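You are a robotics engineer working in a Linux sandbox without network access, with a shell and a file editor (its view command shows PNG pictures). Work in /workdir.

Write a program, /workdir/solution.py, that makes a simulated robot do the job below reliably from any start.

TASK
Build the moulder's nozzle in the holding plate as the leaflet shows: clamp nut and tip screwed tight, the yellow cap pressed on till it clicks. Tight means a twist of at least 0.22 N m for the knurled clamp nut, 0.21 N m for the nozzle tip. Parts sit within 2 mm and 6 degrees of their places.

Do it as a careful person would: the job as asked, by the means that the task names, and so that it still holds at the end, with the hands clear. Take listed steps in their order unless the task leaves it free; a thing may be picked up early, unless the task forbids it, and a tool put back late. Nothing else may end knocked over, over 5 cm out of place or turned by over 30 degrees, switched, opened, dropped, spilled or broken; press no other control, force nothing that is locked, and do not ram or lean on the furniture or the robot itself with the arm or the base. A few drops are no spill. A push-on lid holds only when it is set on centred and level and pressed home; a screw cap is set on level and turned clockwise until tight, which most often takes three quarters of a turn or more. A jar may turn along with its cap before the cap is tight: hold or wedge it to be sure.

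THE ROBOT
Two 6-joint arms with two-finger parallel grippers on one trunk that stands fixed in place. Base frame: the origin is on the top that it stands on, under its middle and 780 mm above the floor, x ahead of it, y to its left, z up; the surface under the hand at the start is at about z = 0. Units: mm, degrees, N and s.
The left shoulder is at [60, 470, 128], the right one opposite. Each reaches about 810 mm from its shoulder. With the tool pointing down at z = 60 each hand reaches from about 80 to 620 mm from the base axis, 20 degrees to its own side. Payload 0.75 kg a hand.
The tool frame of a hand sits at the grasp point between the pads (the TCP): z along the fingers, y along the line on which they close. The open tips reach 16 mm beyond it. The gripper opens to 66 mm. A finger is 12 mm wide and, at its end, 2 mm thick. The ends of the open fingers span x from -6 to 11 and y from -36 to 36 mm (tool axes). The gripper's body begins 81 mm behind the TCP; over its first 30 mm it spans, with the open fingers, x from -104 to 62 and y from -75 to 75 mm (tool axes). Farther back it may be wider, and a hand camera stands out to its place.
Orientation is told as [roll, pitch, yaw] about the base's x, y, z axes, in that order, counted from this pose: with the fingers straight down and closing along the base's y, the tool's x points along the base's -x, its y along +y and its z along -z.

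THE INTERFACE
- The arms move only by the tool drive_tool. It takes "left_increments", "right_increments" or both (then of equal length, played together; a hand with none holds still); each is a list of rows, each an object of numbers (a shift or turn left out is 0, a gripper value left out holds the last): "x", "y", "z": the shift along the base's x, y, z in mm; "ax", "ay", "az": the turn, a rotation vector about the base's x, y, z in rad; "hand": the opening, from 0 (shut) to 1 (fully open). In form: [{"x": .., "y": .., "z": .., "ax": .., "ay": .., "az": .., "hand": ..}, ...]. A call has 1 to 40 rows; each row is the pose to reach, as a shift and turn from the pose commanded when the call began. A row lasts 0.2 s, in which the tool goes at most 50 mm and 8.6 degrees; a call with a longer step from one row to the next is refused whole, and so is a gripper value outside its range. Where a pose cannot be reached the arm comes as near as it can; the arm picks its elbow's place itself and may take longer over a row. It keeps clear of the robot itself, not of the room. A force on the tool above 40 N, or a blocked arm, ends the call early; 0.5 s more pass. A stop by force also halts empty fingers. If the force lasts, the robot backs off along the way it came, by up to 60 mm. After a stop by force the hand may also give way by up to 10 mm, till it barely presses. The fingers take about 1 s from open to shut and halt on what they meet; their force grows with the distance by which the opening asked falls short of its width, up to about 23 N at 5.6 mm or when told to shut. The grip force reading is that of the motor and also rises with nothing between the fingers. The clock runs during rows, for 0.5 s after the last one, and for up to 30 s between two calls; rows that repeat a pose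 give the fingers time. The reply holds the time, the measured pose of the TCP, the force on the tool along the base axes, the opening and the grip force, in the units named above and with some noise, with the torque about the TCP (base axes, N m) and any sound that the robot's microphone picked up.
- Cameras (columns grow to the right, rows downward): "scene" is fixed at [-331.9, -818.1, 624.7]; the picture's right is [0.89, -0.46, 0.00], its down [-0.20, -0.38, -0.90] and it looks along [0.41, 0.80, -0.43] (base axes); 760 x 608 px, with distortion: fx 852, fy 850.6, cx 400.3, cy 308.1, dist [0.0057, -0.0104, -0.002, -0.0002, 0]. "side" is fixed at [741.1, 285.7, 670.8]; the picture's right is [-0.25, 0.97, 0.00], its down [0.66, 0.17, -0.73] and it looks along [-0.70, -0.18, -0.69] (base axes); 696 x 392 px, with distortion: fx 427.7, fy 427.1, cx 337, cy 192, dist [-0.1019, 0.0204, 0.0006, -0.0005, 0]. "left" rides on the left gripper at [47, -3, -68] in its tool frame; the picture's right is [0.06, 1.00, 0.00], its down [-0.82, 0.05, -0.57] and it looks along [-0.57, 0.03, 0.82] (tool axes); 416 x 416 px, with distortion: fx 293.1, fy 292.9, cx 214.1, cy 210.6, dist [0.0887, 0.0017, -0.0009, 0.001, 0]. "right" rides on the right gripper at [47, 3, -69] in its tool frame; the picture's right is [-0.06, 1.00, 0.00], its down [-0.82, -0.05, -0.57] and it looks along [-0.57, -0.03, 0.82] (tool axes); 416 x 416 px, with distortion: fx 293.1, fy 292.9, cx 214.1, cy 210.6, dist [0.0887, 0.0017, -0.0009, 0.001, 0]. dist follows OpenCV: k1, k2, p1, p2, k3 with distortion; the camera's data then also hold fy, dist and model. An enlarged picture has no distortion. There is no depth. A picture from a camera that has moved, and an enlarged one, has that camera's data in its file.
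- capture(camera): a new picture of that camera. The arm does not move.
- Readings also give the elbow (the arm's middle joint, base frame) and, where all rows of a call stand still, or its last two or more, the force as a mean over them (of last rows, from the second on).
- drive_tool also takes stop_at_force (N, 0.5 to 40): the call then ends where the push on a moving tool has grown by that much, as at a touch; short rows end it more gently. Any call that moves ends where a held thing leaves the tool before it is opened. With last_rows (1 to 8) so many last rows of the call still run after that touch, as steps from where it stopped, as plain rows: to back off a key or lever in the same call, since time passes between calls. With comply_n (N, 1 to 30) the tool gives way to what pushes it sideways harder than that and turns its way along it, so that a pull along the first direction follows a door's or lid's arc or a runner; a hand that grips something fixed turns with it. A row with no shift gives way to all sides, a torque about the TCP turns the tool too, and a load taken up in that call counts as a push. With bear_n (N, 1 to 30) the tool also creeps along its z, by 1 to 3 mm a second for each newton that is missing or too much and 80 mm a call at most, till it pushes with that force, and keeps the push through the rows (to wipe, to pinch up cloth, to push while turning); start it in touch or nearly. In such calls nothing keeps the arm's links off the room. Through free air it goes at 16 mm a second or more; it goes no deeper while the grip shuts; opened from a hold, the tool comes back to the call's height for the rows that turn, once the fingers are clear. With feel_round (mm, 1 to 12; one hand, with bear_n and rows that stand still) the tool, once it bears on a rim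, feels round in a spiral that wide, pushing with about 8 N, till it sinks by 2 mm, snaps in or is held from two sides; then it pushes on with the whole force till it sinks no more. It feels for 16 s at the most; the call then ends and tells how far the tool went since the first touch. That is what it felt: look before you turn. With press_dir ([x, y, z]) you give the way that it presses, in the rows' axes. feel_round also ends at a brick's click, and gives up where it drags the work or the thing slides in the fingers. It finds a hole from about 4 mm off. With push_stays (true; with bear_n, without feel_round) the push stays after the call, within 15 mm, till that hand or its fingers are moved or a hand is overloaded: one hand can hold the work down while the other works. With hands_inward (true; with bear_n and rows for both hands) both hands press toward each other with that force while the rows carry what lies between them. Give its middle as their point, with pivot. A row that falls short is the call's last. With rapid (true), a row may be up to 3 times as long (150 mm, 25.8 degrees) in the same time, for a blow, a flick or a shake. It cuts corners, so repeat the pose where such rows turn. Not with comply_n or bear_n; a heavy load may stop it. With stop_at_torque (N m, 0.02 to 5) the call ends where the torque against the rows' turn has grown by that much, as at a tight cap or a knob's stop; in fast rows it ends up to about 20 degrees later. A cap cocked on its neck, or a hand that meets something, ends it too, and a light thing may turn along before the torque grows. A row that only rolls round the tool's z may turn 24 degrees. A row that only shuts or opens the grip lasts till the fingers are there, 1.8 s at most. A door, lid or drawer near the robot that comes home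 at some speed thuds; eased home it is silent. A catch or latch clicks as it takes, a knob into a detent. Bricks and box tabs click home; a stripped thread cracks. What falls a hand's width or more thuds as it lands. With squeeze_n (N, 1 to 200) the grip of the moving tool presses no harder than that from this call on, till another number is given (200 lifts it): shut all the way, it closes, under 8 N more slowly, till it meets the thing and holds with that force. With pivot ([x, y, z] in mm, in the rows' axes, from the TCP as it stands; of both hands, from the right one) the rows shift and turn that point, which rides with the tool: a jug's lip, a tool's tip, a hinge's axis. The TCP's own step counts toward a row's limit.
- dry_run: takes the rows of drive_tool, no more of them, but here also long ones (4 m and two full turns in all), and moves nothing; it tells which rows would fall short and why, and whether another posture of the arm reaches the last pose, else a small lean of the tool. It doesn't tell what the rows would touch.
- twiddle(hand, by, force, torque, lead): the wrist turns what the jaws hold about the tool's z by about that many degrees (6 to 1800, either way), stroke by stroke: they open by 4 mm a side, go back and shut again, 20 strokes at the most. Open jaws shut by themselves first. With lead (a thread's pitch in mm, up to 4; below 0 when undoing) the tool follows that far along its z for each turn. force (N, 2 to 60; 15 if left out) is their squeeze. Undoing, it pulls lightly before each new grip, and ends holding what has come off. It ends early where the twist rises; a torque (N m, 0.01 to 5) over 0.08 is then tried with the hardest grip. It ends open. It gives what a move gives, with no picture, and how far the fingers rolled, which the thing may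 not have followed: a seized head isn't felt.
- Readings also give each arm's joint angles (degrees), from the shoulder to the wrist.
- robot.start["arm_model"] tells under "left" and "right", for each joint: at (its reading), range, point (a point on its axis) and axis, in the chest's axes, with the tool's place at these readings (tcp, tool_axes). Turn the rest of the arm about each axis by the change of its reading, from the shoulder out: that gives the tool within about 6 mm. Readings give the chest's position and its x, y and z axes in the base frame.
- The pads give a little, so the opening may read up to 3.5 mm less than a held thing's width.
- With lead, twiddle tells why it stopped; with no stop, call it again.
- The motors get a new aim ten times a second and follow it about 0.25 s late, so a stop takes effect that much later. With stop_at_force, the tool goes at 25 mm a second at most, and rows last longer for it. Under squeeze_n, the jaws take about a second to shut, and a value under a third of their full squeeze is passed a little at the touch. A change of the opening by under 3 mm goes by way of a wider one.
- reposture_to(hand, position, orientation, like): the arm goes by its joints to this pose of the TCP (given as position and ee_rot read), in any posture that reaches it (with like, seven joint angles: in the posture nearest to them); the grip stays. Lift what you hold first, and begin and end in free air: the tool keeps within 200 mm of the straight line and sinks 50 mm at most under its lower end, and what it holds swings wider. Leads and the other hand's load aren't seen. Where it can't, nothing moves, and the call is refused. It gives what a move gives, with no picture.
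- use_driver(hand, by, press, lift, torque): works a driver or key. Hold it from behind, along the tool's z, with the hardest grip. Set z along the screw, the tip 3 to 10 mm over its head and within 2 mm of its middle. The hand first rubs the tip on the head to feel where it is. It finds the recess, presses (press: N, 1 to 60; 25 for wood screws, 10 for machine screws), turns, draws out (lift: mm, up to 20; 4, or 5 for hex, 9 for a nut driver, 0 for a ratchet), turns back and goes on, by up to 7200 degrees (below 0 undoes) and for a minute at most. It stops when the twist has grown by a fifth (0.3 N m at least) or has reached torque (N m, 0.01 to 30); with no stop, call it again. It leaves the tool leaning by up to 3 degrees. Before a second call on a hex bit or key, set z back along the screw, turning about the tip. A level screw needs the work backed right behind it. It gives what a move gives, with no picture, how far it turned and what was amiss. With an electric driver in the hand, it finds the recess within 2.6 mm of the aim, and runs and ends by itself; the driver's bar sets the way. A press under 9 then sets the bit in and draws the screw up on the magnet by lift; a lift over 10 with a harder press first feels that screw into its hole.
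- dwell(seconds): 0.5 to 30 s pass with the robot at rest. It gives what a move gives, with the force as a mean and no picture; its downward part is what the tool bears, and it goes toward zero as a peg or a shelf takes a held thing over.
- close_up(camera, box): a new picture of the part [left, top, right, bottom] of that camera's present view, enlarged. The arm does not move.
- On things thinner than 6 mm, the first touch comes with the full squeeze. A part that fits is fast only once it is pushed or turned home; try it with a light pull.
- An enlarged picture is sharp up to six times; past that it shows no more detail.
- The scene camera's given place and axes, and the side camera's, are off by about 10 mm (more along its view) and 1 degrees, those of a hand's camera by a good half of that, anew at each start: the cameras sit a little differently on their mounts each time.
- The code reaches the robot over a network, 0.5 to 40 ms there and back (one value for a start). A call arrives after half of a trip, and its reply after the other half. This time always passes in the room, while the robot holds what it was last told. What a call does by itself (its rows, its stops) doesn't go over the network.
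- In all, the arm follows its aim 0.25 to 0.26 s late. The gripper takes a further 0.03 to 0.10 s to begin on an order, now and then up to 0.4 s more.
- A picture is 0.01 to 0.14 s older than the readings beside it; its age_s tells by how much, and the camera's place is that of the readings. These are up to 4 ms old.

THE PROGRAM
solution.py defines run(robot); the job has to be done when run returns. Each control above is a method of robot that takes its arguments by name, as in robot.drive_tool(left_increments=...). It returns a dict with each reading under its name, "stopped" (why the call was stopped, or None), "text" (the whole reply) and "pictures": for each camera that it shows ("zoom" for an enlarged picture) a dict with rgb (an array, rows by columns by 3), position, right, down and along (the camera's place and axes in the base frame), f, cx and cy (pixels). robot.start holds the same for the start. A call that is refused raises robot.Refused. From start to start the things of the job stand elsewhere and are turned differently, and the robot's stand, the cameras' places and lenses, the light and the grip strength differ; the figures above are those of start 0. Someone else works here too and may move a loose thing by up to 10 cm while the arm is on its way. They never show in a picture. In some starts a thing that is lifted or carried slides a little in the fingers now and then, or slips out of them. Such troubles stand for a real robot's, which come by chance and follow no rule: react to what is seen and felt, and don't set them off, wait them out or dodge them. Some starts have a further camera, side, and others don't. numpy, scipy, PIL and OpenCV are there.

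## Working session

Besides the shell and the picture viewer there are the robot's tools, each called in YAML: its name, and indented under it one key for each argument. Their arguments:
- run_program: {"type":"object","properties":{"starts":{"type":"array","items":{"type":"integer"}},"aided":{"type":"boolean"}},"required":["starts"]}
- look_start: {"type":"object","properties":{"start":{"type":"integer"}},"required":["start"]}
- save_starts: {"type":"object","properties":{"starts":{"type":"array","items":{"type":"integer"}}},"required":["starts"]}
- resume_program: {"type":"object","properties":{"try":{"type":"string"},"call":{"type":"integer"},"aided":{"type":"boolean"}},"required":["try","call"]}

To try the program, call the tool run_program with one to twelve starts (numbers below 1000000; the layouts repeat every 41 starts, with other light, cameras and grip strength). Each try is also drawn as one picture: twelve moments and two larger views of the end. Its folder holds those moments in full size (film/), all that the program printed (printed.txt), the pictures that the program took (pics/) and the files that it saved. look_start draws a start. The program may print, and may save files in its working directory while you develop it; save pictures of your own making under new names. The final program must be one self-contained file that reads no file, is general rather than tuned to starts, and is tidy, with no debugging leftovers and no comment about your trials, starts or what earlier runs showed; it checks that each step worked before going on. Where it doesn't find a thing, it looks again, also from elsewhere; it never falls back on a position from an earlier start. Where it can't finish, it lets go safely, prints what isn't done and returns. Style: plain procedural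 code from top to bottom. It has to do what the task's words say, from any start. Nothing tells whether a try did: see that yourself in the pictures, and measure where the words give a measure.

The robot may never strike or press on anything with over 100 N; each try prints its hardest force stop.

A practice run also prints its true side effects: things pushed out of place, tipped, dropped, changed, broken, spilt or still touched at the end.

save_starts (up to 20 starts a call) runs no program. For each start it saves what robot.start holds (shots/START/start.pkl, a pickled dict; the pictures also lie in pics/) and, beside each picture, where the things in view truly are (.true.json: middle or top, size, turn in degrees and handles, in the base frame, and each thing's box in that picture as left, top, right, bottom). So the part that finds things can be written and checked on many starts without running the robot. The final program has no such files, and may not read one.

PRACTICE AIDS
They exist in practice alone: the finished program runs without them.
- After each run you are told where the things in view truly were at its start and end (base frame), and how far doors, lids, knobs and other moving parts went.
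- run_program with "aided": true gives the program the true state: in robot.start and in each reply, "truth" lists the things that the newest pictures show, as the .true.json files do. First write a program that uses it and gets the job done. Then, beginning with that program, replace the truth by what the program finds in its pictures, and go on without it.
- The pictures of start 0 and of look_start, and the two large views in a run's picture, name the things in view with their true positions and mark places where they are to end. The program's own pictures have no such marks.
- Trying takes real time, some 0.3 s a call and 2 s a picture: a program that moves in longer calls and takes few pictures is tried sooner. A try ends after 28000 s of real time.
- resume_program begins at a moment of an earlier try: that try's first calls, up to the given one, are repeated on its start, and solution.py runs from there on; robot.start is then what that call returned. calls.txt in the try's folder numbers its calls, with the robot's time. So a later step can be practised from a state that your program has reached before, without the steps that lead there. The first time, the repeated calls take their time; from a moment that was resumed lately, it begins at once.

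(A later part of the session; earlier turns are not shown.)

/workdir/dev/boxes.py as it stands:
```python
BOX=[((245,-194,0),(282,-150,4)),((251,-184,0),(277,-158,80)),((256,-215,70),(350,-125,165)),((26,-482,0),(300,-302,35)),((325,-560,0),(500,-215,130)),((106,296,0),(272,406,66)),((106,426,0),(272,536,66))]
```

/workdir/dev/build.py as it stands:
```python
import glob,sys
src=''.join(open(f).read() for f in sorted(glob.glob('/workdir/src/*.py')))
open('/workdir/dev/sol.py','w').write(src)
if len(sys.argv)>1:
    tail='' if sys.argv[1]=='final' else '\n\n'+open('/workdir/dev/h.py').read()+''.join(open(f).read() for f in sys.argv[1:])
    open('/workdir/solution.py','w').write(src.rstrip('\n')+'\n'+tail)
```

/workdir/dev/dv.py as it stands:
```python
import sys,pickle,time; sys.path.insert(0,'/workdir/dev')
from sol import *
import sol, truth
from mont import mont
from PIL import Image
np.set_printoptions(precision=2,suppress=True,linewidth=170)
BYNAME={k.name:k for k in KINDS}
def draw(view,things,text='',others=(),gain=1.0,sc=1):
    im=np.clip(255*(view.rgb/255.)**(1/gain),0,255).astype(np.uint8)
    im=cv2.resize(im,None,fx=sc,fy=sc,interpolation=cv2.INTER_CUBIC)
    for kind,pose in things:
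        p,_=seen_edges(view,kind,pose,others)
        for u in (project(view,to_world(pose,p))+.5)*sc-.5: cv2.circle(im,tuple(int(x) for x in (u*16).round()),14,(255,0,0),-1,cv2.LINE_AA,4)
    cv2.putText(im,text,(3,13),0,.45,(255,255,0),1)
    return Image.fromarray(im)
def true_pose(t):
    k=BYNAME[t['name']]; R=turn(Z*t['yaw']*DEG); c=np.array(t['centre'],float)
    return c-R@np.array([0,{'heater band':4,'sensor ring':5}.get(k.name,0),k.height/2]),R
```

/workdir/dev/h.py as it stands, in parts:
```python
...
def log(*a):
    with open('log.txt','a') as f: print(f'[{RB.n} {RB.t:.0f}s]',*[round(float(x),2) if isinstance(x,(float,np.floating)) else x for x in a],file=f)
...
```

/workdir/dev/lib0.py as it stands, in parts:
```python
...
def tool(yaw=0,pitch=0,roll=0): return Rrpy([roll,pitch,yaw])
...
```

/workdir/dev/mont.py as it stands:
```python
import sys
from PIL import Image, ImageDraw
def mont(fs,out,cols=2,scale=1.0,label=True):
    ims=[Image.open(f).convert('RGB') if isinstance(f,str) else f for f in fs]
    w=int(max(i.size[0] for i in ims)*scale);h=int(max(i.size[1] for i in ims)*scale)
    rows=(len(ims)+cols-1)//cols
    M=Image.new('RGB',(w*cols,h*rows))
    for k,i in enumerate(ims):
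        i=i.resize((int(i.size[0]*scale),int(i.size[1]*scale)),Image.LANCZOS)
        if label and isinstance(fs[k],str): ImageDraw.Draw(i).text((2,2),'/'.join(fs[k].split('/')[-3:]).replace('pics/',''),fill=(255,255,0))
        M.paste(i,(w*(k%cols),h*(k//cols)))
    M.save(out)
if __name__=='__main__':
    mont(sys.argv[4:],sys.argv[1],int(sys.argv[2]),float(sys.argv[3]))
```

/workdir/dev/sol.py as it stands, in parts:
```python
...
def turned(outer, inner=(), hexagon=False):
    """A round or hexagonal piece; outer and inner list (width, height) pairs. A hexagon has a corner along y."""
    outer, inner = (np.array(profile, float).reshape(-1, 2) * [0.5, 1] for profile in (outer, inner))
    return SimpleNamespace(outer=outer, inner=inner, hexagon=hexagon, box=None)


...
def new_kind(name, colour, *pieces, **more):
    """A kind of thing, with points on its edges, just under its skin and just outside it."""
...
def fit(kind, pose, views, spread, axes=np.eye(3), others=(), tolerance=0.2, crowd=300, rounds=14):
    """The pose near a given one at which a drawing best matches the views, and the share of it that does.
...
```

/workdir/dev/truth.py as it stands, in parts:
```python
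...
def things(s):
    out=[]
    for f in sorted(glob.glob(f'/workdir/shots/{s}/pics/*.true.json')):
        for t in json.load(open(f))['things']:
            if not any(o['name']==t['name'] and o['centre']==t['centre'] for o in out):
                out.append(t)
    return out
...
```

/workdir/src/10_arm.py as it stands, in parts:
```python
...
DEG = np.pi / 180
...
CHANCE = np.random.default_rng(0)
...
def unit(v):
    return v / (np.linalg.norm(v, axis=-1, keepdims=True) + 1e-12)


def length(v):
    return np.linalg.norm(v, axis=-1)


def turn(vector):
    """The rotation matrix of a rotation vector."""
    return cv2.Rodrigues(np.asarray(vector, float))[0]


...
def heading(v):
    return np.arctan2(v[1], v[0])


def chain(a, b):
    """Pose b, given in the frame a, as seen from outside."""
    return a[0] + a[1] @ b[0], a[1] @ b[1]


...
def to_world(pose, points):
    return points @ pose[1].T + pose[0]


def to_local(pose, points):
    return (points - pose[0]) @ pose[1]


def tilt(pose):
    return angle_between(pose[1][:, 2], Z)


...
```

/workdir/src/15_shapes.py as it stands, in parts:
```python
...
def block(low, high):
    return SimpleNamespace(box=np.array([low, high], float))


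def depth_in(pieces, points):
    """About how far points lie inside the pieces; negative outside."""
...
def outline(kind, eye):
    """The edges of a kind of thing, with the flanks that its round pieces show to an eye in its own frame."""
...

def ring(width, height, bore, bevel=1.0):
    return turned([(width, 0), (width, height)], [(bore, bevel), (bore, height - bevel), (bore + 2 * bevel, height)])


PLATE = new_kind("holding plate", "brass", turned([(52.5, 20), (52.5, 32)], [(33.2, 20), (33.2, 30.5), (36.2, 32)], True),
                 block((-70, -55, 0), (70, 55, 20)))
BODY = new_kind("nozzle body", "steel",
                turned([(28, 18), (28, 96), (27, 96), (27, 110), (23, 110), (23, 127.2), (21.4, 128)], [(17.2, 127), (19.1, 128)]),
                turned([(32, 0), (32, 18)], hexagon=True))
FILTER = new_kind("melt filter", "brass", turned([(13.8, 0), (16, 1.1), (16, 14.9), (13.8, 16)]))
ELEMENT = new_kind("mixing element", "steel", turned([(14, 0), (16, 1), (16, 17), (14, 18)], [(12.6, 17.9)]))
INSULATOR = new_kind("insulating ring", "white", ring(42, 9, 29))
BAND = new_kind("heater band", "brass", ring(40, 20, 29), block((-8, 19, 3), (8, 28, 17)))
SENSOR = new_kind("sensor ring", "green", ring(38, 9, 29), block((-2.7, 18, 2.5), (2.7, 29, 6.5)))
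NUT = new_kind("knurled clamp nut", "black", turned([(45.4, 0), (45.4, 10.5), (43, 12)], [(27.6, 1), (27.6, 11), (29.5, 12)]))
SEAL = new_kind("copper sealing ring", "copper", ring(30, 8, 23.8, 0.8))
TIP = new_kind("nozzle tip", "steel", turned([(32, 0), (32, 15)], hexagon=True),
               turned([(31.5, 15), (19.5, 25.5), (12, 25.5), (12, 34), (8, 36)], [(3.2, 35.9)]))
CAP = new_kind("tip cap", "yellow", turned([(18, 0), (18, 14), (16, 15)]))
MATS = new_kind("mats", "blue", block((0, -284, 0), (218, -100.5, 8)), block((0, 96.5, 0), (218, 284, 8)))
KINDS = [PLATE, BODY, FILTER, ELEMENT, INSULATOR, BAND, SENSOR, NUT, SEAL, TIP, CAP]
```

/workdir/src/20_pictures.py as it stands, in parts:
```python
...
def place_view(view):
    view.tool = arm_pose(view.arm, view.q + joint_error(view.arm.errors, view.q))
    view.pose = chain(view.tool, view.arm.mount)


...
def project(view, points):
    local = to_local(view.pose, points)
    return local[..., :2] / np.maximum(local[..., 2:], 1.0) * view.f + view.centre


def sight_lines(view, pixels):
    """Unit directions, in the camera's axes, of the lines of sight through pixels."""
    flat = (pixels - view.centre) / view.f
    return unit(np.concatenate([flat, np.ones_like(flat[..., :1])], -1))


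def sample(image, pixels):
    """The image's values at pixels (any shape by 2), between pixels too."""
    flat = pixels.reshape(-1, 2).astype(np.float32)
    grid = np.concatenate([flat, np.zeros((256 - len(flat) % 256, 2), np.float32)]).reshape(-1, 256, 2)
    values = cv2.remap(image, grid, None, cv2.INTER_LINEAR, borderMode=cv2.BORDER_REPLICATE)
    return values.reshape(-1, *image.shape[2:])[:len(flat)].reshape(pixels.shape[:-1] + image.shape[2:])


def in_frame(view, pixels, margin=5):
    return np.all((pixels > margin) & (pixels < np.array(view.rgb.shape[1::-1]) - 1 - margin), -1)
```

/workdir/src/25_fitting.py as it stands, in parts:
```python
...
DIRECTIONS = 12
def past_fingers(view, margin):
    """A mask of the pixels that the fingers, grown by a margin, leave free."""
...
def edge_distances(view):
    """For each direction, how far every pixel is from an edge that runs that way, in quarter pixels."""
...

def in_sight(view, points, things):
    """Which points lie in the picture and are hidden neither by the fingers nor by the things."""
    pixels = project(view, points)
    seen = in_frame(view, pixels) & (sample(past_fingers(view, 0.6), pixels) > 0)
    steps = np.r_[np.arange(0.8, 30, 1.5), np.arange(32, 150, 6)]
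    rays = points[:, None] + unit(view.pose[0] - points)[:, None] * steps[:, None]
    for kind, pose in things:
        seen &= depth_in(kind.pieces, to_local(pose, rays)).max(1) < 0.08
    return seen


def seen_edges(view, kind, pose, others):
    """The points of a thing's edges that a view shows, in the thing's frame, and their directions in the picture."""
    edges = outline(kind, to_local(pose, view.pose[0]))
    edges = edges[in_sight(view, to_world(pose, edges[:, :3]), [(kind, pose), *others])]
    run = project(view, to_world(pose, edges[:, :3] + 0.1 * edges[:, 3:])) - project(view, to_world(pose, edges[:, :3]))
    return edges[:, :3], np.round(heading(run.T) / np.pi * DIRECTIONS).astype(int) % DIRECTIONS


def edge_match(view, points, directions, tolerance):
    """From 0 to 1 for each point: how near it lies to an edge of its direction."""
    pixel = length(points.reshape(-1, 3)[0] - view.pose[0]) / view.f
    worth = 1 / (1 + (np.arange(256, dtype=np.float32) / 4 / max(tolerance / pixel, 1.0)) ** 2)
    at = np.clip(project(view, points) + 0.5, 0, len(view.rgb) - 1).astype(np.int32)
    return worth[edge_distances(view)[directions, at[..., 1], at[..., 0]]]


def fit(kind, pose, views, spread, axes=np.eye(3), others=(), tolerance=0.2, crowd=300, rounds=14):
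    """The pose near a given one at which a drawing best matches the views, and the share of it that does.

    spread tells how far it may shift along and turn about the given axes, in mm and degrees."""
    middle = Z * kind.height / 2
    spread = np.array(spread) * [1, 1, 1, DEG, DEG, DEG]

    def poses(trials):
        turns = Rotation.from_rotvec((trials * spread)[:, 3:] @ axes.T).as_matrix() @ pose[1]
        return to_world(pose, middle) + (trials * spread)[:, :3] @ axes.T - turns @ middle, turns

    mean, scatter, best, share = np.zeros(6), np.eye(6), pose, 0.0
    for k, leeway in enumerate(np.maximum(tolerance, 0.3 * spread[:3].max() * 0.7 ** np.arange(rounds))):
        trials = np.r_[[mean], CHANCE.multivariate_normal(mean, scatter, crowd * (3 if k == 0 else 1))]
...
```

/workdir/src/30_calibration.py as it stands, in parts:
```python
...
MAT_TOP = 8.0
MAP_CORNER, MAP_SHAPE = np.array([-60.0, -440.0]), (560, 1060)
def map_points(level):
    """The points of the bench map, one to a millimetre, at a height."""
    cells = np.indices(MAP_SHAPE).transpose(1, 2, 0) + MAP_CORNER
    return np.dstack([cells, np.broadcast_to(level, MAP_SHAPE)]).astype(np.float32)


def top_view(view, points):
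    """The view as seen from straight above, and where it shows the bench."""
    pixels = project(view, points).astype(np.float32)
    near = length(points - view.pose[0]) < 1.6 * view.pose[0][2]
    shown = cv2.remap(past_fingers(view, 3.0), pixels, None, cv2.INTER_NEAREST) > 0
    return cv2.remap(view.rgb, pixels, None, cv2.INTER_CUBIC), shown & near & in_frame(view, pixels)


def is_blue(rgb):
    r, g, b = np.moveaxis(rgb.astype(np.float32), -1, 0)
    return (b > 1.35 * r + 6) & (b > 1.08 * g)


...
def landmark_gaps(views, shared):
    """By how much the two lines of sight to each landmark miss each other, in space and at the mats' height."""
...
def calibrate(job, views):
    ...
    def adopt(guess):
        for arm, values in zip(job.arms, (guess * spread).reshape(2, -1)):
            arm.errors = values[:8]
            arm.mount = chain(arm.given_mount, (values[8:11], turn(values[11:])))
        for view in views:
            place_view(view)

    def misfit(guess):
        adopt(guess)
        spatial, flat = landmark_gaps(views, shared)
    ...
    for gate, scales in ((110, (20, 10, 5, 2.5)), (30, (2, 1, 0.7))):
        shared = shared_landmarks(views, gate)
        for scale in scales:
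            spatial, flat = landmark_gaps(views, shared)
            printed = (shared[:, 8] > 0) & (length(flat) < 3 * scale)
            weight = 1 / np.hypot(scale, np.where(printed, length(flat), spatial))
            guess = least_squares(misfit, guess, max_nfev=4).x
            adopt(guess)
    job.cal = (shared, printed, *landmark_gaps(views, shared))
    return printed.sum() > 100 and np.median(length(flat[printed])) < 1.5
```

View /workdir/dev/m1.png

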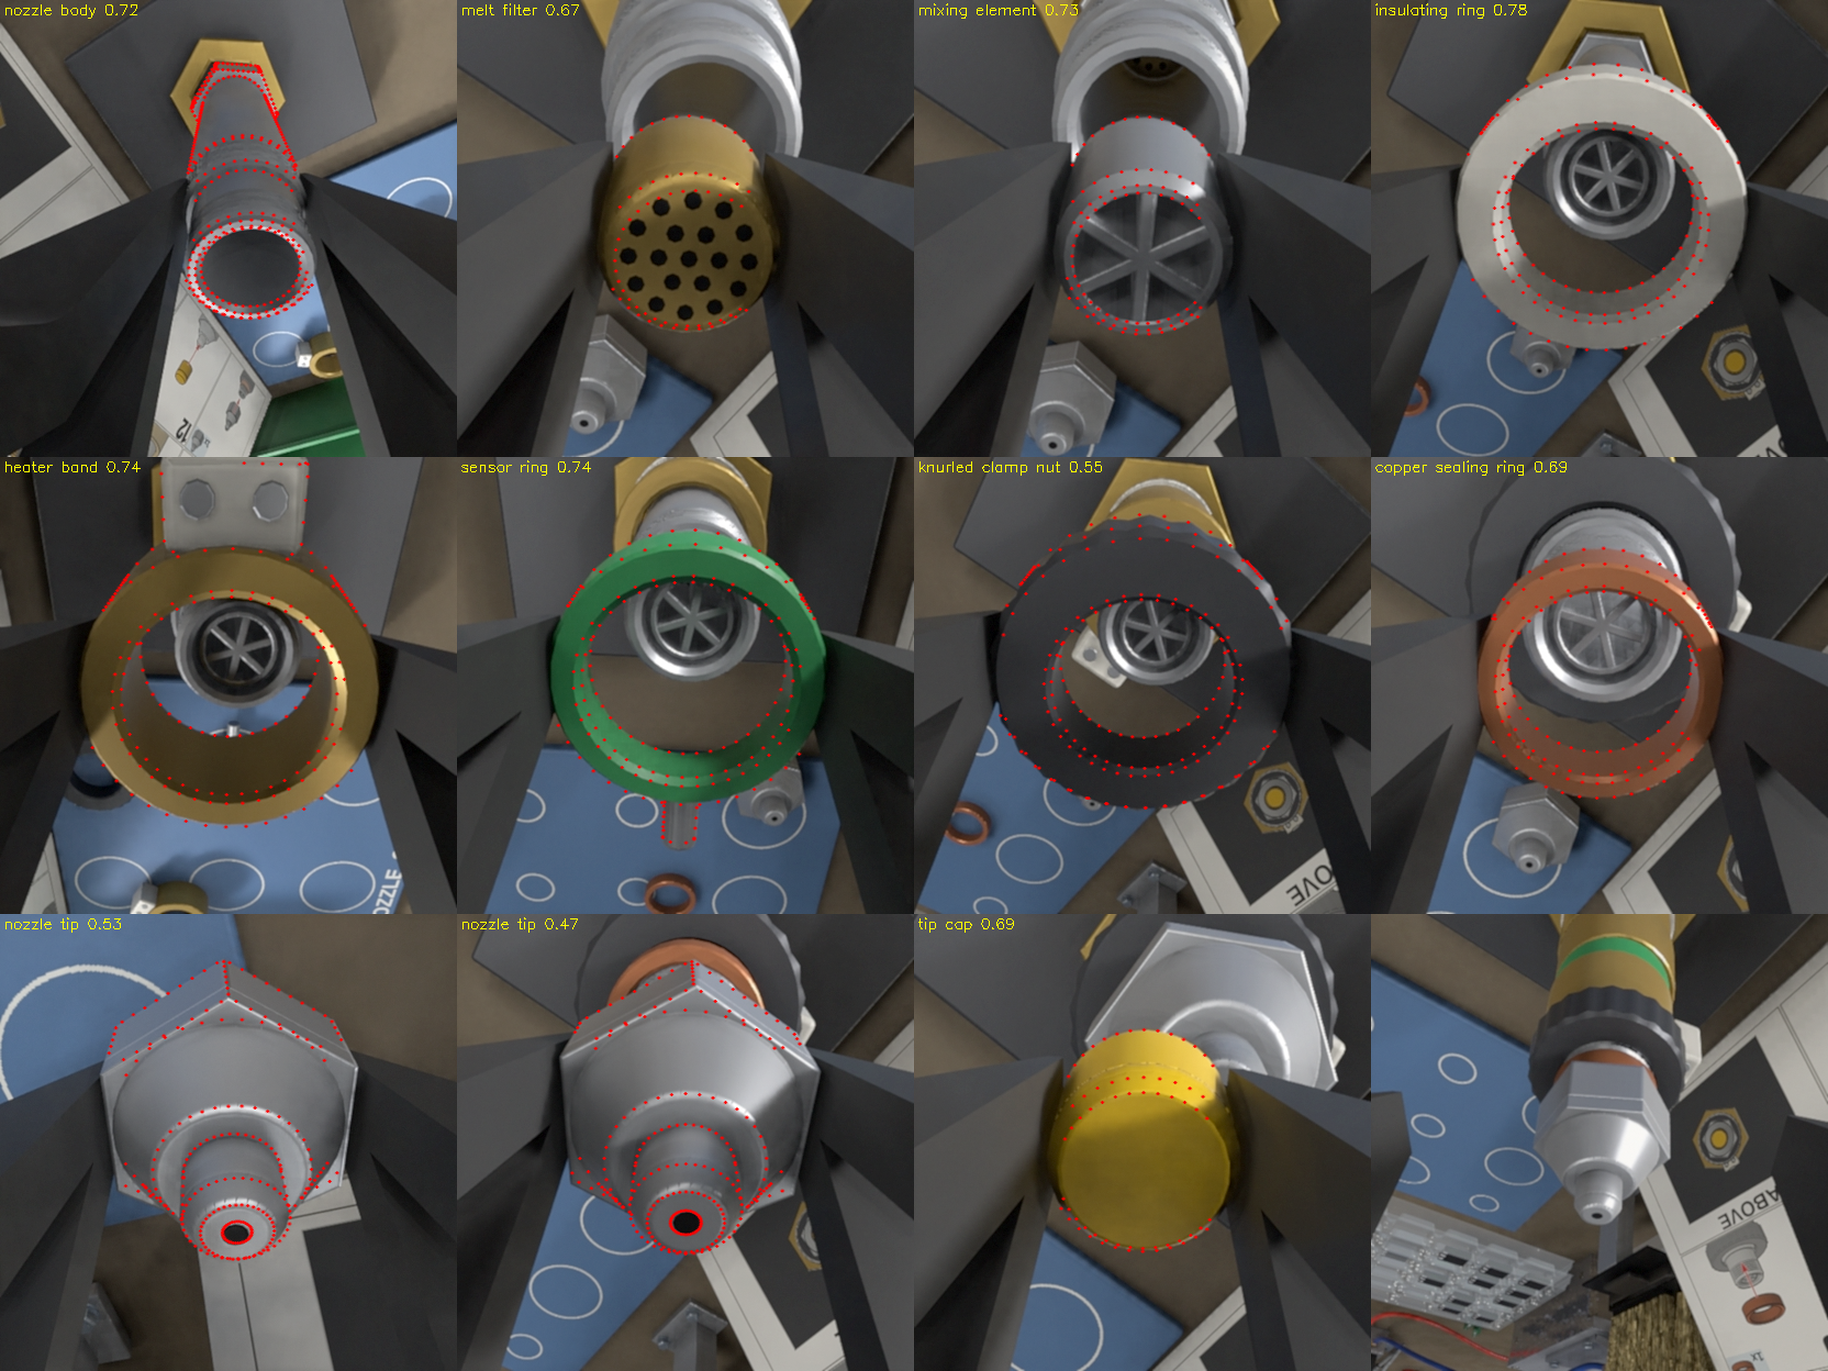

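```bash
cd /workdir/dev; cat > s8.py <<'E'
from dv import *
V=[x for r in ('015','016','018') for x in pickle.load(open(f'../runs/{r}_start3/vs.pkl','rb'))]
def test(k,name):
    return np.array([max(fit(k,p,[v],(1,1,1.5,2,3,3),axes=v.tool[1],tolerance=.12)[1] for i in range(2)) for n,v,p in V if n==name])
for h,c,t,w in ((15,31.5,25.5,19.5),(16,30,26,19.5),(16,30,26,18),(16,29,26,19),(15.5,30,25.5,19),(16,31,26,19)):
    print(h,c,t,w,test(new_kind('','steel',turned([(32,0),(32,h)],hexagon=True),turned([(c,h),(w,t),(12,t),(12,34),(8,36)],[(3,35.9)])),'nozzle tip'))
for o,b,c in ((45.4,27.6,10.5),(45,28,11),(44.6,28,11),(45,27,11),(45,28,11.9),(45,28.6,11)):
    print(o,b,c,test(new_kind('','steel',turned([(o,0),(o,c),(o-2*(12-c),12)],[(b,1),(b,11),(b+2,12)])),'knurled clamp nut'))
E
python3 s8.py
```

```text
15 31.5 25.5 19.5 [0.55 0.55 0.51]
16 30 26 19.5 [0.6  0.54 0.5 ]
16 30 26 18 [0.59 0.55 0.5 ]
16 29 26 19 [0.52 0.46 0.49]
15.5 30 25.5 19 [0.55 0.53 0.5 ]
16 31 26 19 [0.55 0.52 0.52]
45.4 27.6 10.5 [0.55 0.48]
45 28 11 [0.48 0.48]
44.6 28 11 [0.45 0.49]
45 27 11 [0.65 0.59]
45 28 11.9 [0.61 0.63]
45 28.6 11 [0.4  0.48]
```

```bash
cd /workdir/dev; sed -i 's/^for h,c,t,w in .*/for h,c,t,w in ():/; s/^for o,b,c in .*/for o,b,c in ((45,27,11.9),(45.4,27,11),(45,27.4,11.5),(45,26.6,11),(45.4,27.4,11.9),(45.4,27,11.9)):/' s8.py; python3 s8.py; cat c9.py; python3 - <<'E'
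import json,glob
t=json.load(open('/workdir/shots/4/pics/000_scene.true.json'))
print([k for k in t],{x['name'] for f in glob.glob('/workdir/shots/*/pics/*.true.json') for x in json.load(open(f))['things']})
E
```

```text
45 27 11.9 [0.56 0.5 ]
45.4 27 11 [0.6  0.58]
45 27.4 11.5 [0.59 0.54]
45 26.6 11 [0.56 0.54]
45.4 27.4 11.9 [0.57 0.5 ]
45.4 27 11.9 [0.55 0.49]
from dv import *
V=pickle.load(open('stviews.pkl','rb'))
exec(open('boxes.py').read())
def wire(v,im,sc):
    for i,(lo,hi) in enumerate(BOX):
        C=np.array(list(product(*np.array([lo,hi],float).T)))
        for a,b in combinations(C,2):
            if np.count_nonzero(a-b)==1:
                p=np.linspace(a,b,20); p=p[to_local(v.pose,p)[:,2]>20]
                if len(p)>1: cv2.polylines(im,[((project(v,p)+.5)*sc).astype(np.int32)],False,[(255,0,0),(0,255,0),(255,255,0),(0,255,255),(255,0,255)][i%5],1,cv2.LINE_AA)
T=np.array(eval(sys.argv[1]),float); w=int(sys.argv[2]); n=int(sys.argv[3])
C=[v for v in V if in_frame(v,project(v,T),30) and sample(v.mask,project(v,T))>0 and length(v.pose[0]-T)<480]
ch=[min(C,key=lambda v:length(v.pose[0]-T))]
while len(ch)<n: ch.append(max(C,key=lambda v:min(angle_between(v.pose[0]-T,c.pose[0]-T) for c in ch)))
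ims=[]
for v in ch:
    sc=3; im=cv2.resize(np.uint8(255*(v.rgb/255)**.55),None,fx=sc,fy=sc,interpolation=cv2.INTER_CUBIC); wire(v,im,sc)
    h=int(min(208,w*v.f/to_local(v.pose,T)[2])); c=np.clip(project(v,T),h,416-h).astype(int)
    im=cv2.resize(im[(c[1]-h)*sc:(c[1]+h)*sc,(c[0]-h)*sc:(c[0]+h)*sc],(520,520),interpolation=cv2.INTER_AREA); cv2.putText(im,str(v.pose[0].round()),(3,15),0,.5,(255,255,255),1); ims.append(Image.fromarray(im))
mont(ims,'m2.png',3,1)
['time_s', 'things'] {'insulating ring', 'air hose', 'sensor ring', 'heater band', 'mixing element', 'melt filter', 'copper sealing ring', 'knurled clamp nut', 'first near bristle tips', 'nozzle body', 'nozzle tip', 'tip cap', 'holding plate'}
```

```bash
cd /workdir && python3 - <<'E'
p='src/15_shapes.py'; s=open(p).read()
s=s.replace("turned([(45.4, 0), (45.4, 10.5), (43, 12)], [(27.6, 1), (27.6, 11), (29.5, 12)])","turned([(45.2, 0), (45.2, 11), (43.2, 12)], [(27, 1), (27, 11), (29, 12)])")
s=s.replace("turned([(32, 0), (32, 15)], hexagon=True)","turned([(32, 0), (32, 16)], hexagon=True)").replace("[(31.5, 15), (19.5, 25.5), (12, 25.5), (12, 34), (8, 36)], [(3.2, 35.9)]","[(30, 16), (19, 26), (12, 26), (12, 34), (8, 36)], [(3, 35.9)]")
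s=s.replace('''KINDS = [PLATE''','''FURNITURE = new_kind("furniture", "", block((243, -196, 0), (284, -148, 4)), block((251, -184, 0), (277, -158, 80)),
                     block((256, -215, 70), (350, -125, 95)), block((265, -215, 95), (350, -125, 165)),
                     block((26, -482, 0), (300, -302, 35)), block((297, -560, 0), (500, -215, 90)),
                     block((320, -560, 90), (500, -215, 170)), block((108, 300, 0), (272, 540, 64)))
LEAFLET = new_kind("leaflet", "", block((0, -110, -40), (80, 297, 308)))
TRUNK = new_kind("trunk", "", turned([(108, 0), (108, 110), (70, 112), (70, 600)]))
ARM_BASE = new_kind("arm's base", "", turned([(224, 0), (224, 30), (170, 32), (170, 180)]))
KINDS = [PLATE''')
s=s.replace('''def ring(width''','''def new_thing(kind, pose):
    return SimpleNamespace(kind=kind, pose=pose)


def middle_of(thing):
    return to_world(thing.pose, thing.kind.middle)


def turned_to(thing, axes):
    """The thing's pose with other axes and the same middle."""
    return middle_of(thing) - axes @ thing.kind.middle, axes


def lowest(kind, pose):
    return to_world(pose, kind.edges[:, :3])[:, 2].min()


def gaps(things, points):
    """About how far points are from the nearest of the things, up to 60 mm; negative inside."""
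    nearest = np.full(points.shape[:-1], 60.0)
    for thing in things:
        near = length(points - middle_of(thing)) < thing.kind.size + 30
        if near.any():
            nearest[near] = np.minimum(nearest[near], -depth_in(thing.kind.pieces, to_local(thing.pose, points[near])))
    return nearest


def ring(width''')
open(p,'w').write(s)

p='src/25_fitting.py'; s=open(p).read()
i=s.index('def in_sight')
s=s[:i]+'''def in_sight(view, points, things):
    """Which points lie in the picture and are hidden neither by the fingers nor by the things."""
    pixels = project(view, points)
    seen = in_frame(view, pixels) & (sample(view.free, pixels) > 0)
    lines = unit(view.pose[0] - points)
    for thing in things:
        near = seen & (length(np.cross(middle_of(thing) - points, lines)) < thing.kind.size)
        if near.any():
            steps = np.r_[np.arange(0.8, 25, 1.5), np.arange(26, 150, 6)] if thing.kind.colour else np.arange(12, 200, 16)
            rays = to_local(thing.pose, points[near])[:, None] + (lines[near] @ thing.pose[1])[:, None] * steps[:, None]
            seen[near] = depth_in(thing.kind.pieces, rays).max(1) < 0.08
    return seen


def seen_edges(view, kind, pose, others):
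    """The points of a thing's edges that a view shows, in the thing's frame, and their directions in the picture."""
    edges = outline(kind, to_local(pose, view.pose[0]))
    edges = edges[in_sight(view, to_world(pose, edges[:, :3]), [new_thing(kind, pose), *others])]
    run = project(view, to_world(pose, edges[:, :3] + 0.1 * edges[:, 3:])) - project(view, to_world(pose, edges[:, :3]))
    return edges[:, :3], np.round(heading(run.T) / np.pi * DIRECTIONS).astype(int) % DIRECTIONS


def edge_shares(kind, places, turns, views, others, tolerance):
    """For poses close to the first, the share of a drawing that lies on edges of the right direction in the views."""
    total, count = np.zeros(len(places)), 0
    for view in views:
        points, directions = seen_edges(view, kind, (places[0], turns[0]), others)
        if len(points):
            points = points @ turns.transpose(0, 2, 1) + places[:, None]
            pixel = length(points[0].mean(0) - view.pose[0]) / view.f
            worth = 1 / (1 + (np.arange(256, dtype=np.float32) / 4 / max(tolerance / pixel, 1.0)) ** 2)
            at = np.clip(project(view, points) + 0.5, 0, len(view.rgb) - 1).astype(np.int32)
            total += worth[edge_distances(view)[directions, at[..., 1], at[..., 0]]].sum(1)
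            count += len(directions)
    return total / max(count, 30)


def fit(kind, pose, views, spread, axes=np.eye(3), others=(), tolerance=0.15, crowd=300, rounds=14):
    """The pose near a given one at which a drawing best matches the views, and the share of it that does.

    spread tells how far it may shift along and turn about the given axes, in mm and degrees."""
    spread = np.array(spread) * [1, 1, 1, DEG, DEG, DEG]
    mean, scatter = np.zeros(6), np.eye(6)
    for k, leeway in enumerate(np.geomspace(max(0.3 * spread[:3].max(), tolerance), tolerance / 2, rounds)):
        trials = np.r_[[mean], CHANCE.multivariate_normal(mean, scatter, crowd * (3 if k == 0 else 1))]
        turns = Rotation.from_rotvec((trials * spread)[:, 3:] @ axes.T).as_matrix() @ pose[1]
        places = to_world(pose, kind.middle) + (trials * spread)[:, :3] @ axes.T - turns @ kind.middle
        shares = edge_shares(kind, places, turns, views, others, max(leeway, tolerance))
        order = np.argsort(0.002 * (trials ** 2).sum(1) - shares)[:crowd // 10]
        steps = trials[order] - mean
        mean, scatter = trials[order].mean(0), 0.8 * steps.T @ steps / len(steps) + 0.1 * scatter
    return (places[order[0]], turns[order[0]]), shares[order[0]]


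'''
open(p,'w').write(s)
p='src/20_pictures.py'; s=open(p).read()
s=s.replace("""    place_view(view)
    return view
""","""    place_view(view)
    view.free = past_fingers(view, 0.6)
    return view
""",1); open(p,'w').write(s)
p='src/30_calibration.py'; s=open(p).read()
s=s.replace("    job.cal = (shared, printed, *landmark_gaps(views, shared))\n",""); open(p,'w').write(s)
E
cat > src/40_finding.py <<'E'
# ---------------------------------------------------------------- finding things

CELL = 3.0
MAT_COLOUR = np.array([0.58, 0.77, 1.04])
# Bounds on log(red / green), log(blue / green) and log(green), with the colours balanced on the mats.
COLOURS = {
    "steel": [((-0.11, -0.09, -1.6), (0.07, 0.15, 9)), ((-0.11, -0.09, -0.6), (0.07, 0.15, 9))],
    "black": [((-0.14, -0.09, -9), (0.07, 0.18, -0.25))],
    "white": [((-0.08, -0.13, -0.3), (0.08, 0.08, 9)), ((-0.08, -0.13, 0.2), (0.08, -0.01, 9))],
    "brass": [((0.08, -1.1, -9), (0.33, -0.38, 9)), ((0.08, -0.85, -9), (0.3, -0.42, 9))],
    "yellow": [((0.05, -9, -9), (0.4, -0.7, 9)), ((0.05, -9, -9), (0.4, -0.88, 9))],
    "green": [((-9, -9, -9), (-0.3, -0.12, 9))],
    "copper": [((0.25, -0.4, -9), (9, 0.1, 9)), ((0.35, -0.9, -9), (9, 0.1, 9))],
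}


def find_bench(job, views):
    """Find the two blue mats, lay out the furniture by them, and balance each camera's colours on them."""
    points, votes = map_points(MAT_TOP), np.zeros(MAP_SHAPE, np.float32)
    for view in views:
        rgb, shown = top_view(view, points)
        votes += shown * (is_blue(rgb) - 0.5)
    corner = np.array([-20, -304, 4])
    pattern = depth_in(MATS.pieces, np.indices((258, 608, 1)).transpose(1, 2, 3, 0)[:, :, 0] + corner) > 0
    at = cv2.minMaxLoc(cv2.matchTemplate(np.sign(votes), np.float32(pattern - 0.5), cv2.TM_CCORR))[3]
    guess = np.r_[MAP_CORNER + at[::-1] - corner[:2], 0], np.eye(3)
    pose, share = fit(MATS, guess, views, (3, 3, 0, 0, 0, 1), tolerance=0.6, crowd=100, rounds=8)
    job.mats = new_thing(MATS, pose)
    job.fixed = [new_thing(FURNITURE, pose), new_thing(LEAFLET, chain(pose, (219 * X, turn(Y * 29.7 * DEG)))),
                 new_thing(TRUNK, (0 * Z, np.eye(3)))]
    for arm in job.arms:
        job.fixed.append(new_thing(ARM_BASE, (arm.shoulder * [1, 1, 0], np.eye(3))))
        blue = np.concatenate([view.rgb[is_blue(view.rgb)] for view in views if view.arm is arm])
        arm.balance = MAT_COLOUR / (np.median(blue, 0) + 3)
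    return share > 0.3


def colour_mask(view, colour):
    """From 0 to 1 for each pixel: how well it has a colour."""
    r, g, b = np.moveaxis(np.log((cv2.GaussianBlur(view.rgb, (0, 0), 0.8) + 3.0) * view.arm.balance), -1, 0)
    hues = np.dstack([r - g, b - g, g])
    return np.mean([np.all((hues > low) & (hues < high), -1) for low, high in COLOURS[colour]], 0).astype(np.float32)


def colour_volume(views, colour, top):
    """For each cell of the space over the bench, the share of the views in which it has a colour."""
    total = np.zeros((int(top / CELL), int(MAP_SHAPE[0] / CELL), int(MAP_SHAPE[1] / CELL), 2), np.float32)
    for view in views:
        steep = -sight_lines(view, np.indices(view.rgb.shape[:2]).T) @ view.pose[1][2]
        weight = np.float32(past_fingers(view, 2.0) * np.clip(steep - 0.55, 0, 1))
        layers = np.dstack([colour_mask(view, colour) * weight, weight])
        lens = np.array([[view.f, 0, view.centre[0]], [0, view.f, view.centre[1]], [0, 0, 1]]) @ view.pose[1].T
        for k in range(min(len(total), int(view.pose[0][2] / CELL) - 10)):
            warp = lens @ np.c_[CELL * Y, CELL * X, np.r_[MAP_CORNER, k * CELL] - view.pose[0]]
            total[k] += cv2.warpPerspective(layers, warp, total.shape[2:0:-1], flags=cv2.INTER_LINEAR | cv2.WARP_INVERSE_MAP)
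    return np.ascontiguousarray(np.moveaxis(total[..., 0] / (total[..., 1] + 0.15), 0, -1))


def likely_poses(kind, views, others, count):
    """Rough poses at which a kind of thing would fill a patch of its colour, the best first."""
    volume = colour_volume(views, kind.colour, 2 * kind.size + 30 if kind is not PLATE else 50)
    origin = np.r_[MAP_CORNER, 0]
    blurred = cv2.blur(volume, (int(min(kind.size, 30) / CELL * 3),) * 2)
    cells = np.argwhere((volume > 0.3) & (volume > blurred + 0.1))
    cells = cells[gaps(others, cells * CELL + origin) > 1]
    if not len(cells):
        return []

    def worth(places, turns):
        points = np.r_[kind.core, kind.halo] @ turns.transpose(0, 2, 1) + places[:, None]
        at = np.clip((points - origin) / CELL + 0.5, 0, np.array(volume.shape) - 1).astype(np.int32)
        values, split = volume[at[..., 0], at[..., 1], at[..., 2]], len(kind.core)
        foot = points[:, :split, 2].min(1) - kind.core[:, 2].min()
        return values[:, :split].mean(1) - 0.8 * values[:, split:].mean(1) - 0.008 * np.maximum(abs(foot - 4) - 5, 0)

    odds = (volume - blurred)[tuple(cells.T)].astype(float) ** 3
    seeds = CHANCE.choice(cells, 12000, p=odds / odds.sum()) * CELL + origin
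    tilts = CHANCE.choice([0, 0, 0, 20, 40, 70, 90, 90, 110, 180], len(seeds)) * DEG * (kind is not PLATE)
    turns = Rotation.from_euler("zxz", np.c_[CHANCE.uniform(0, 7, len(seeds)), tilts, CHANCE.uniform(0, 7, len(seeds))]).as_matrix()
    places = seeds - np.einsum("nij,nj->ni", turns, CHANCE.choice(kind.core, len(seeds)))
    scores, found = worth(places, turns), []
    middles = places + turns @ kind.middle
    for _ in range(3 * count):
        best = scores.argmax()
        middle, axes = middles[best], turns[best]
        for scale in np.geomspace(1, 0.25, 8):
            steps = np.r_[np.zeros((1, 6)), CHANCE.normal(0, scale, (200, 6))]
            tried = Rotation.from_rotvec(steps[:, 3:] * 0.2 * (Z if kind is PLATE else 1)).as_matrix() @ axes
            values = worth(middle + 4 * steps[:, :3] - tried @ kind.middle, tried)
            middle, axes = middle + 4 * steps[values.argmax(), :3], tried[values.argmax()]
        scores[np.minimum(length(middles - middle), length(middles - middles[best])) < 15] = -9
        found.append((values.max(), middle, axes))
    kept = []
    for value, middle, axes in sorted(found, key=lambda entry: -entry[0]):
        if value > 0.1 and all(length(middle - middle_of(other)) > 14 for other in kept):
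            kept.append(new_thing(kind, (middle - axes @ kind.middle, axes)))
            kept[-1].value = value
    return kept[:count]


E
python3 dev/build.py; cd dev; python3 - <<'E'
s=open('dv.py').read()
s+='''
def load(s):
    arms,views,st=pickle.load(open(f'/workdir/runs/010_start{s}/cal.pkl','rb'))
    for v in views: v.free=past_fingers(v,.6)
    job=SimpleNamespace(arms=arms); find_bench(job,views); return job,views
ST=(0,2,3,4,6,14,15,16,18,19,30,36)
def nearest_true(s,th):
    T=[t for t in truth.things(s%41) if t['name'] in BYNAME]
    t=min(T,key=lambda t:length(np.array(t['centre'])-middle_of(th))); return t,length(np.array(t['centre'])-middle_of(th))
'''
open('dv.py','w').write(s)
E
cat > s9.py <<'E'
from dv import *
N={ELEMENT.name:4,BAND.name:3}
for s in map(int,sys.argv[1:]):
    job,views=load(s); known=[]; t0=time.time(); print('start',s)
    for k in (PLATE,BAND,SENSOR,INSULATOR,NUT,SEAL,CAP,FILTER,BODY,TIP,ELEMENT):
        n=N.get(k.name,1); c=likely_poses(k,views,job.fixed+known,n+3); o=[]
        for th in c:
            t,d=nearest_true(s,th); ok=t['name']==k.name and d<13
            o.append(f"{'*' if ok else ''}{th.value:.2f}"+(f"/{tilt(th.pose)/DEG:.0f}v{t['tilt']}" if ok and k in(BODY,TIP) else ''))
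            if ok: known.append(th)
        print('  ',k.name[:8],*o,end=';')
    print(round(time.time()-t0))
E
(python3 s9.py 0 2 3 4 6 14 > a.txt &  python3 s9.py 15 16 18 19 30 36 > b.txt; wait); cat a.txt b.txt
```

```text
start 0
   holding  *0.86 0.43 0.35 0.34;   heater b *0.67 *0.65 *0.63 0.53 0.49 0.47;   sensor r *0.71 0.43 0.42 0.42;   insulati *0.66 0.45 0.42 0.37;   knurled  *0.60 0.53 0.51 0.47;   copper s *0.60 0.58 0.54 0.53;   tip cap *0.70 0.44 0.39 0.34;   melt fil *0.68 0.60 0.59 0.58;   nozzle b 0.56 0.54 0.53 0.52;   nozzle t *0.68/154v0 *0.68/32v0 *0.66/133v0 0.61;   mixing e *0.75 *0.74 *0.71 0.70 *0.69 0.68 0.60;14
start 2
   holding  *0.88 0.42 0.36 0.34;   heater b *0.65 *0.62 *0.60 0.53 0.51 0.48;   sensor r *0.70 0.40 0.39 0.37;   insulati *0.66 0.47 0.45 0.43;   knurled  *0.58 0.51 0.49 0.46;   copper s *0.67 0.45 0.43 0.41;   tip cap *0.79 0.38 0.32 0.31;   melt fil *0.73 0.59 0.57 0.55;   nozzle b 0.56 0.53 *0.51/168v0 0.50;   nozzle t *0.69/8v0 0.65 0.60 0.57;   mixing e *0.72 *0.65 *0.61 *0.59 0.58 0.56 0.55;13
start 3
   holding  *0.86 0.42 0.37 0.36;   heater b *0.65 *0.64 *0.62 0.47 0.46 0.45;   sensor r *0.71 0.39 0.38 0.36;   insulati *0.68 0.48 0.45 0.41;   knurled  0.53 *0.52 0.47 0.43;   copper s *0.77 0.45 0.44 0.42;   tip cap *0.74 0.36 0.35 0.34;   melt fil *0.72 0.59 0.58 0.58;   nozzle b 0.60 0.57 0.56 0.53;   nozzle t *0.72/127v0 *0.69/46v0 0.57 0.56;   mixing e *0.74 *0.73 *0.71 *0.70 0.63 0.57 0.56;13
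start 4
   holding  *0.88 0.34 0.32 0.31;   heater b *0.67 *0.65 *0.62 0.52 0.50 0.46;   sensor r *0.69 0.42 0.38 0.35;   insulati *0.64 0.57 0.57 0.52;   knurled  *0.63 0.51 0.46 0.45;   copper s *0.50 0.44 0.43 0.41;   tip cap *0.79 0.33 0.31 0.30;   melt fil *0.82 0.58 0.57 0.57;   nozzle b *0.59/4v0 0.53 0.52 0.51;   nozzle t *0.72/59v0 0.54 0.54 0.53;   mixing e *0.72 *0.71 *0.70 0.63 0.59 *0.58 0.55;13
start 6
   holding  *0.87 0.38 0.35 0.34;   heater b *0.68 *0.65 *0.64 0.50 0.48 0.46;   sensor r *0.72 0.41 0.40 0.39;   insulati *0.67 0.45 0.41 0.38;   knurled  *0.59 0.47 0.46 0.44;   copper s *0.68 0.55 0.52 0.47;   tip cap *0.65 0.32 0.32 0.31;   melt fil *0.78 0.62 0.59 0.59;   nozzle b 0.56 0.52 0.48 0.47;   nozzle t *0.63/32v21 0.62 0.55 0.53;   mixing e *0.70 *0.69 0.63 0.62 *0.62 0.61 0.61;13
start 14
   holding  *0.88 0.35 0.34 0.32;   heater b *0.66 *0.66 *0.56 0.54 0.50 0.49;   sensor r *0.69 0.41 0.39 0.38;   insulati *0.64 0.52 0.52 0.48;   knurled  *0.62 0.56 0.53 0.50;   copper s *0.65 0.41 0.40 0.39;   tip cap *0.76 0.32 0.30 0.27;   melt fil *0.71 0.58 0.54 0.54;   nozzle b 0.59 0.57 0.51 0.51;   nozzle t *0.71/24v0 *0.68/142v0 0.60 0.60;   mixing e *0.74 *0.73 *0.71 *0.69 0.61 0.59 0.58;13
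start 15
   holding  *0.89 0.36 0.35 0.34;   heater b *0.67 *0.67 *0.66 0.49 0.48 0.48;   sensor r *0.70 0.45 0.42 0.41;   insulati *0.66 0.51 0.48 0.47;   knurled  *0.67 0.54 0.53 0.52;   copper s *0.67 0.42 0.41 0.40;   tip cap *0.73 0.33 0.33 0.29;   melt fil *0.79 0.58 0.57 0.55;   nozzle b 0.64 0.50 *0.48/3v12 0.47;   nozzle t *0.59/60v0 0.58 0.56 0.51;   mixing e *0.73 *0.72 *0.66 *0.65 0.56 0.54 0.53;14
start 16
   holding  *0.89 0.37 0.37 0.35;   heater b *0.65 *0.64 *0.64 0.53 0.49 0.47;   sensor r *0.71 0.42 0.41 0.38;   insulati *0.66 0.50 0.47 0.47;   knurled  *0.71 0.51 0.45 0.44;   copper s *0.66 0.42 0.40 0.39;   tip cap *0.72 0.34 0.31 0.29;   melt fil *0.73 0.59 0.58 0.58;   nozzle b *0.67/4v0 0.62 0.49 0.49;   nozzle t 0.60 0.60 0.57 0.56;   mixing e *0.74 *0.70 *0.69 0.64 *0.62 0.61 0.57;13
start 18
   holding  *0.87 0.34 0.32 0.31;   heater b *0.68 *0.67 *0.65 0.48 0.47 0.46;   sensor r *0.73 0.45 0.42 0.40;   insulati *0.68 0.60 0.59 0.52;   knurled  *0.64 0.54 0.53 0.48;   copper s *0.60 0.57 0.56 0.56;   tip cap *0.72 0.32 0.31 0.28;   melt fil *0.60 0.59 0.59 0.57;   nozzle b 0.51 0.50 0.50 0.50;   nozzle t *0.71/56v0 *0.69/167v0 0.60 0.59;   mixing e *0.75 *0.71 *0.69 0.64 0.60 0.59 0.59;13
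start 19
   holding  *0.89 0.35 0.35 0.34;   heater b *0.65 *0.64 *0.62 0.52 0.49 0.47;   sensor r *0.71 0.40 0.38 0.36;   insulati *0.66 0.46 0.44 0.38;   knurled  *0.56 0.45 0.45 0.43;   copper s *0.65 0.43 0.43 0.38;   tip cap *0.79 0.33 0.32 0.32;   melt fil *0.77 0.56 0.56 0.55;   nozzle b *0.61/2v0 0.54 0.53 0.48;   nozzle t *0.63/126v17 0.56 0.56 0.56;   mixing e *0.74 *0.74 *0.71 *0.65 0.63 0.57 0.56;14
start 30
   holding  *0.88 0.40 0.34 0.33;   heater b *0.65 *0.64 *0.62 0.52 0.49 0.45;   sensor r *0.68 0.42 0.38 0.37;   insulati *0.62 0.40 0.40 0.39;   knurled  *0.61 0.50 0.48 0.47;   copper s *0.60 0.42 0.40 0.40;   tip cap *0.71 0.40 0.30 0.30;   melt fil *0.69 0.60 0.59 0.59;   nozzle b 0.53 0.49 0.46 0.46;   nozzle t 0.72 0.58 0.55 0.53;   mixing e *0.70 *0.69 *0.68 *0.66 0.60 0.58 0.58;13
start 36
   holding  *0.88 0.36 0.33 0.33;   heater b *0.67 *0.64 *0.56 0.46 0.46 0.44;   sensor r *0.75 0.45 0.43 0.43;   insulati *0.67 0.49 0.47 0.46;   knurled  *0.63 0.47 0.46 0.45;   copper s *0.75 0.58 0.57 0.56;   tip cap *0.74 0.52 0.30 0.30;   melt fil *0.75 0.60 0.57 0.56;   nozzle b *0.59/3v0 0.53 0.49 0.48;   nozzle t *0.67/150v0 *0.66/69v0 0.58 0.52;   mixing e *0.73 *0.70 *0.68 *0.66 0.62 0.59 0.56;13
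```

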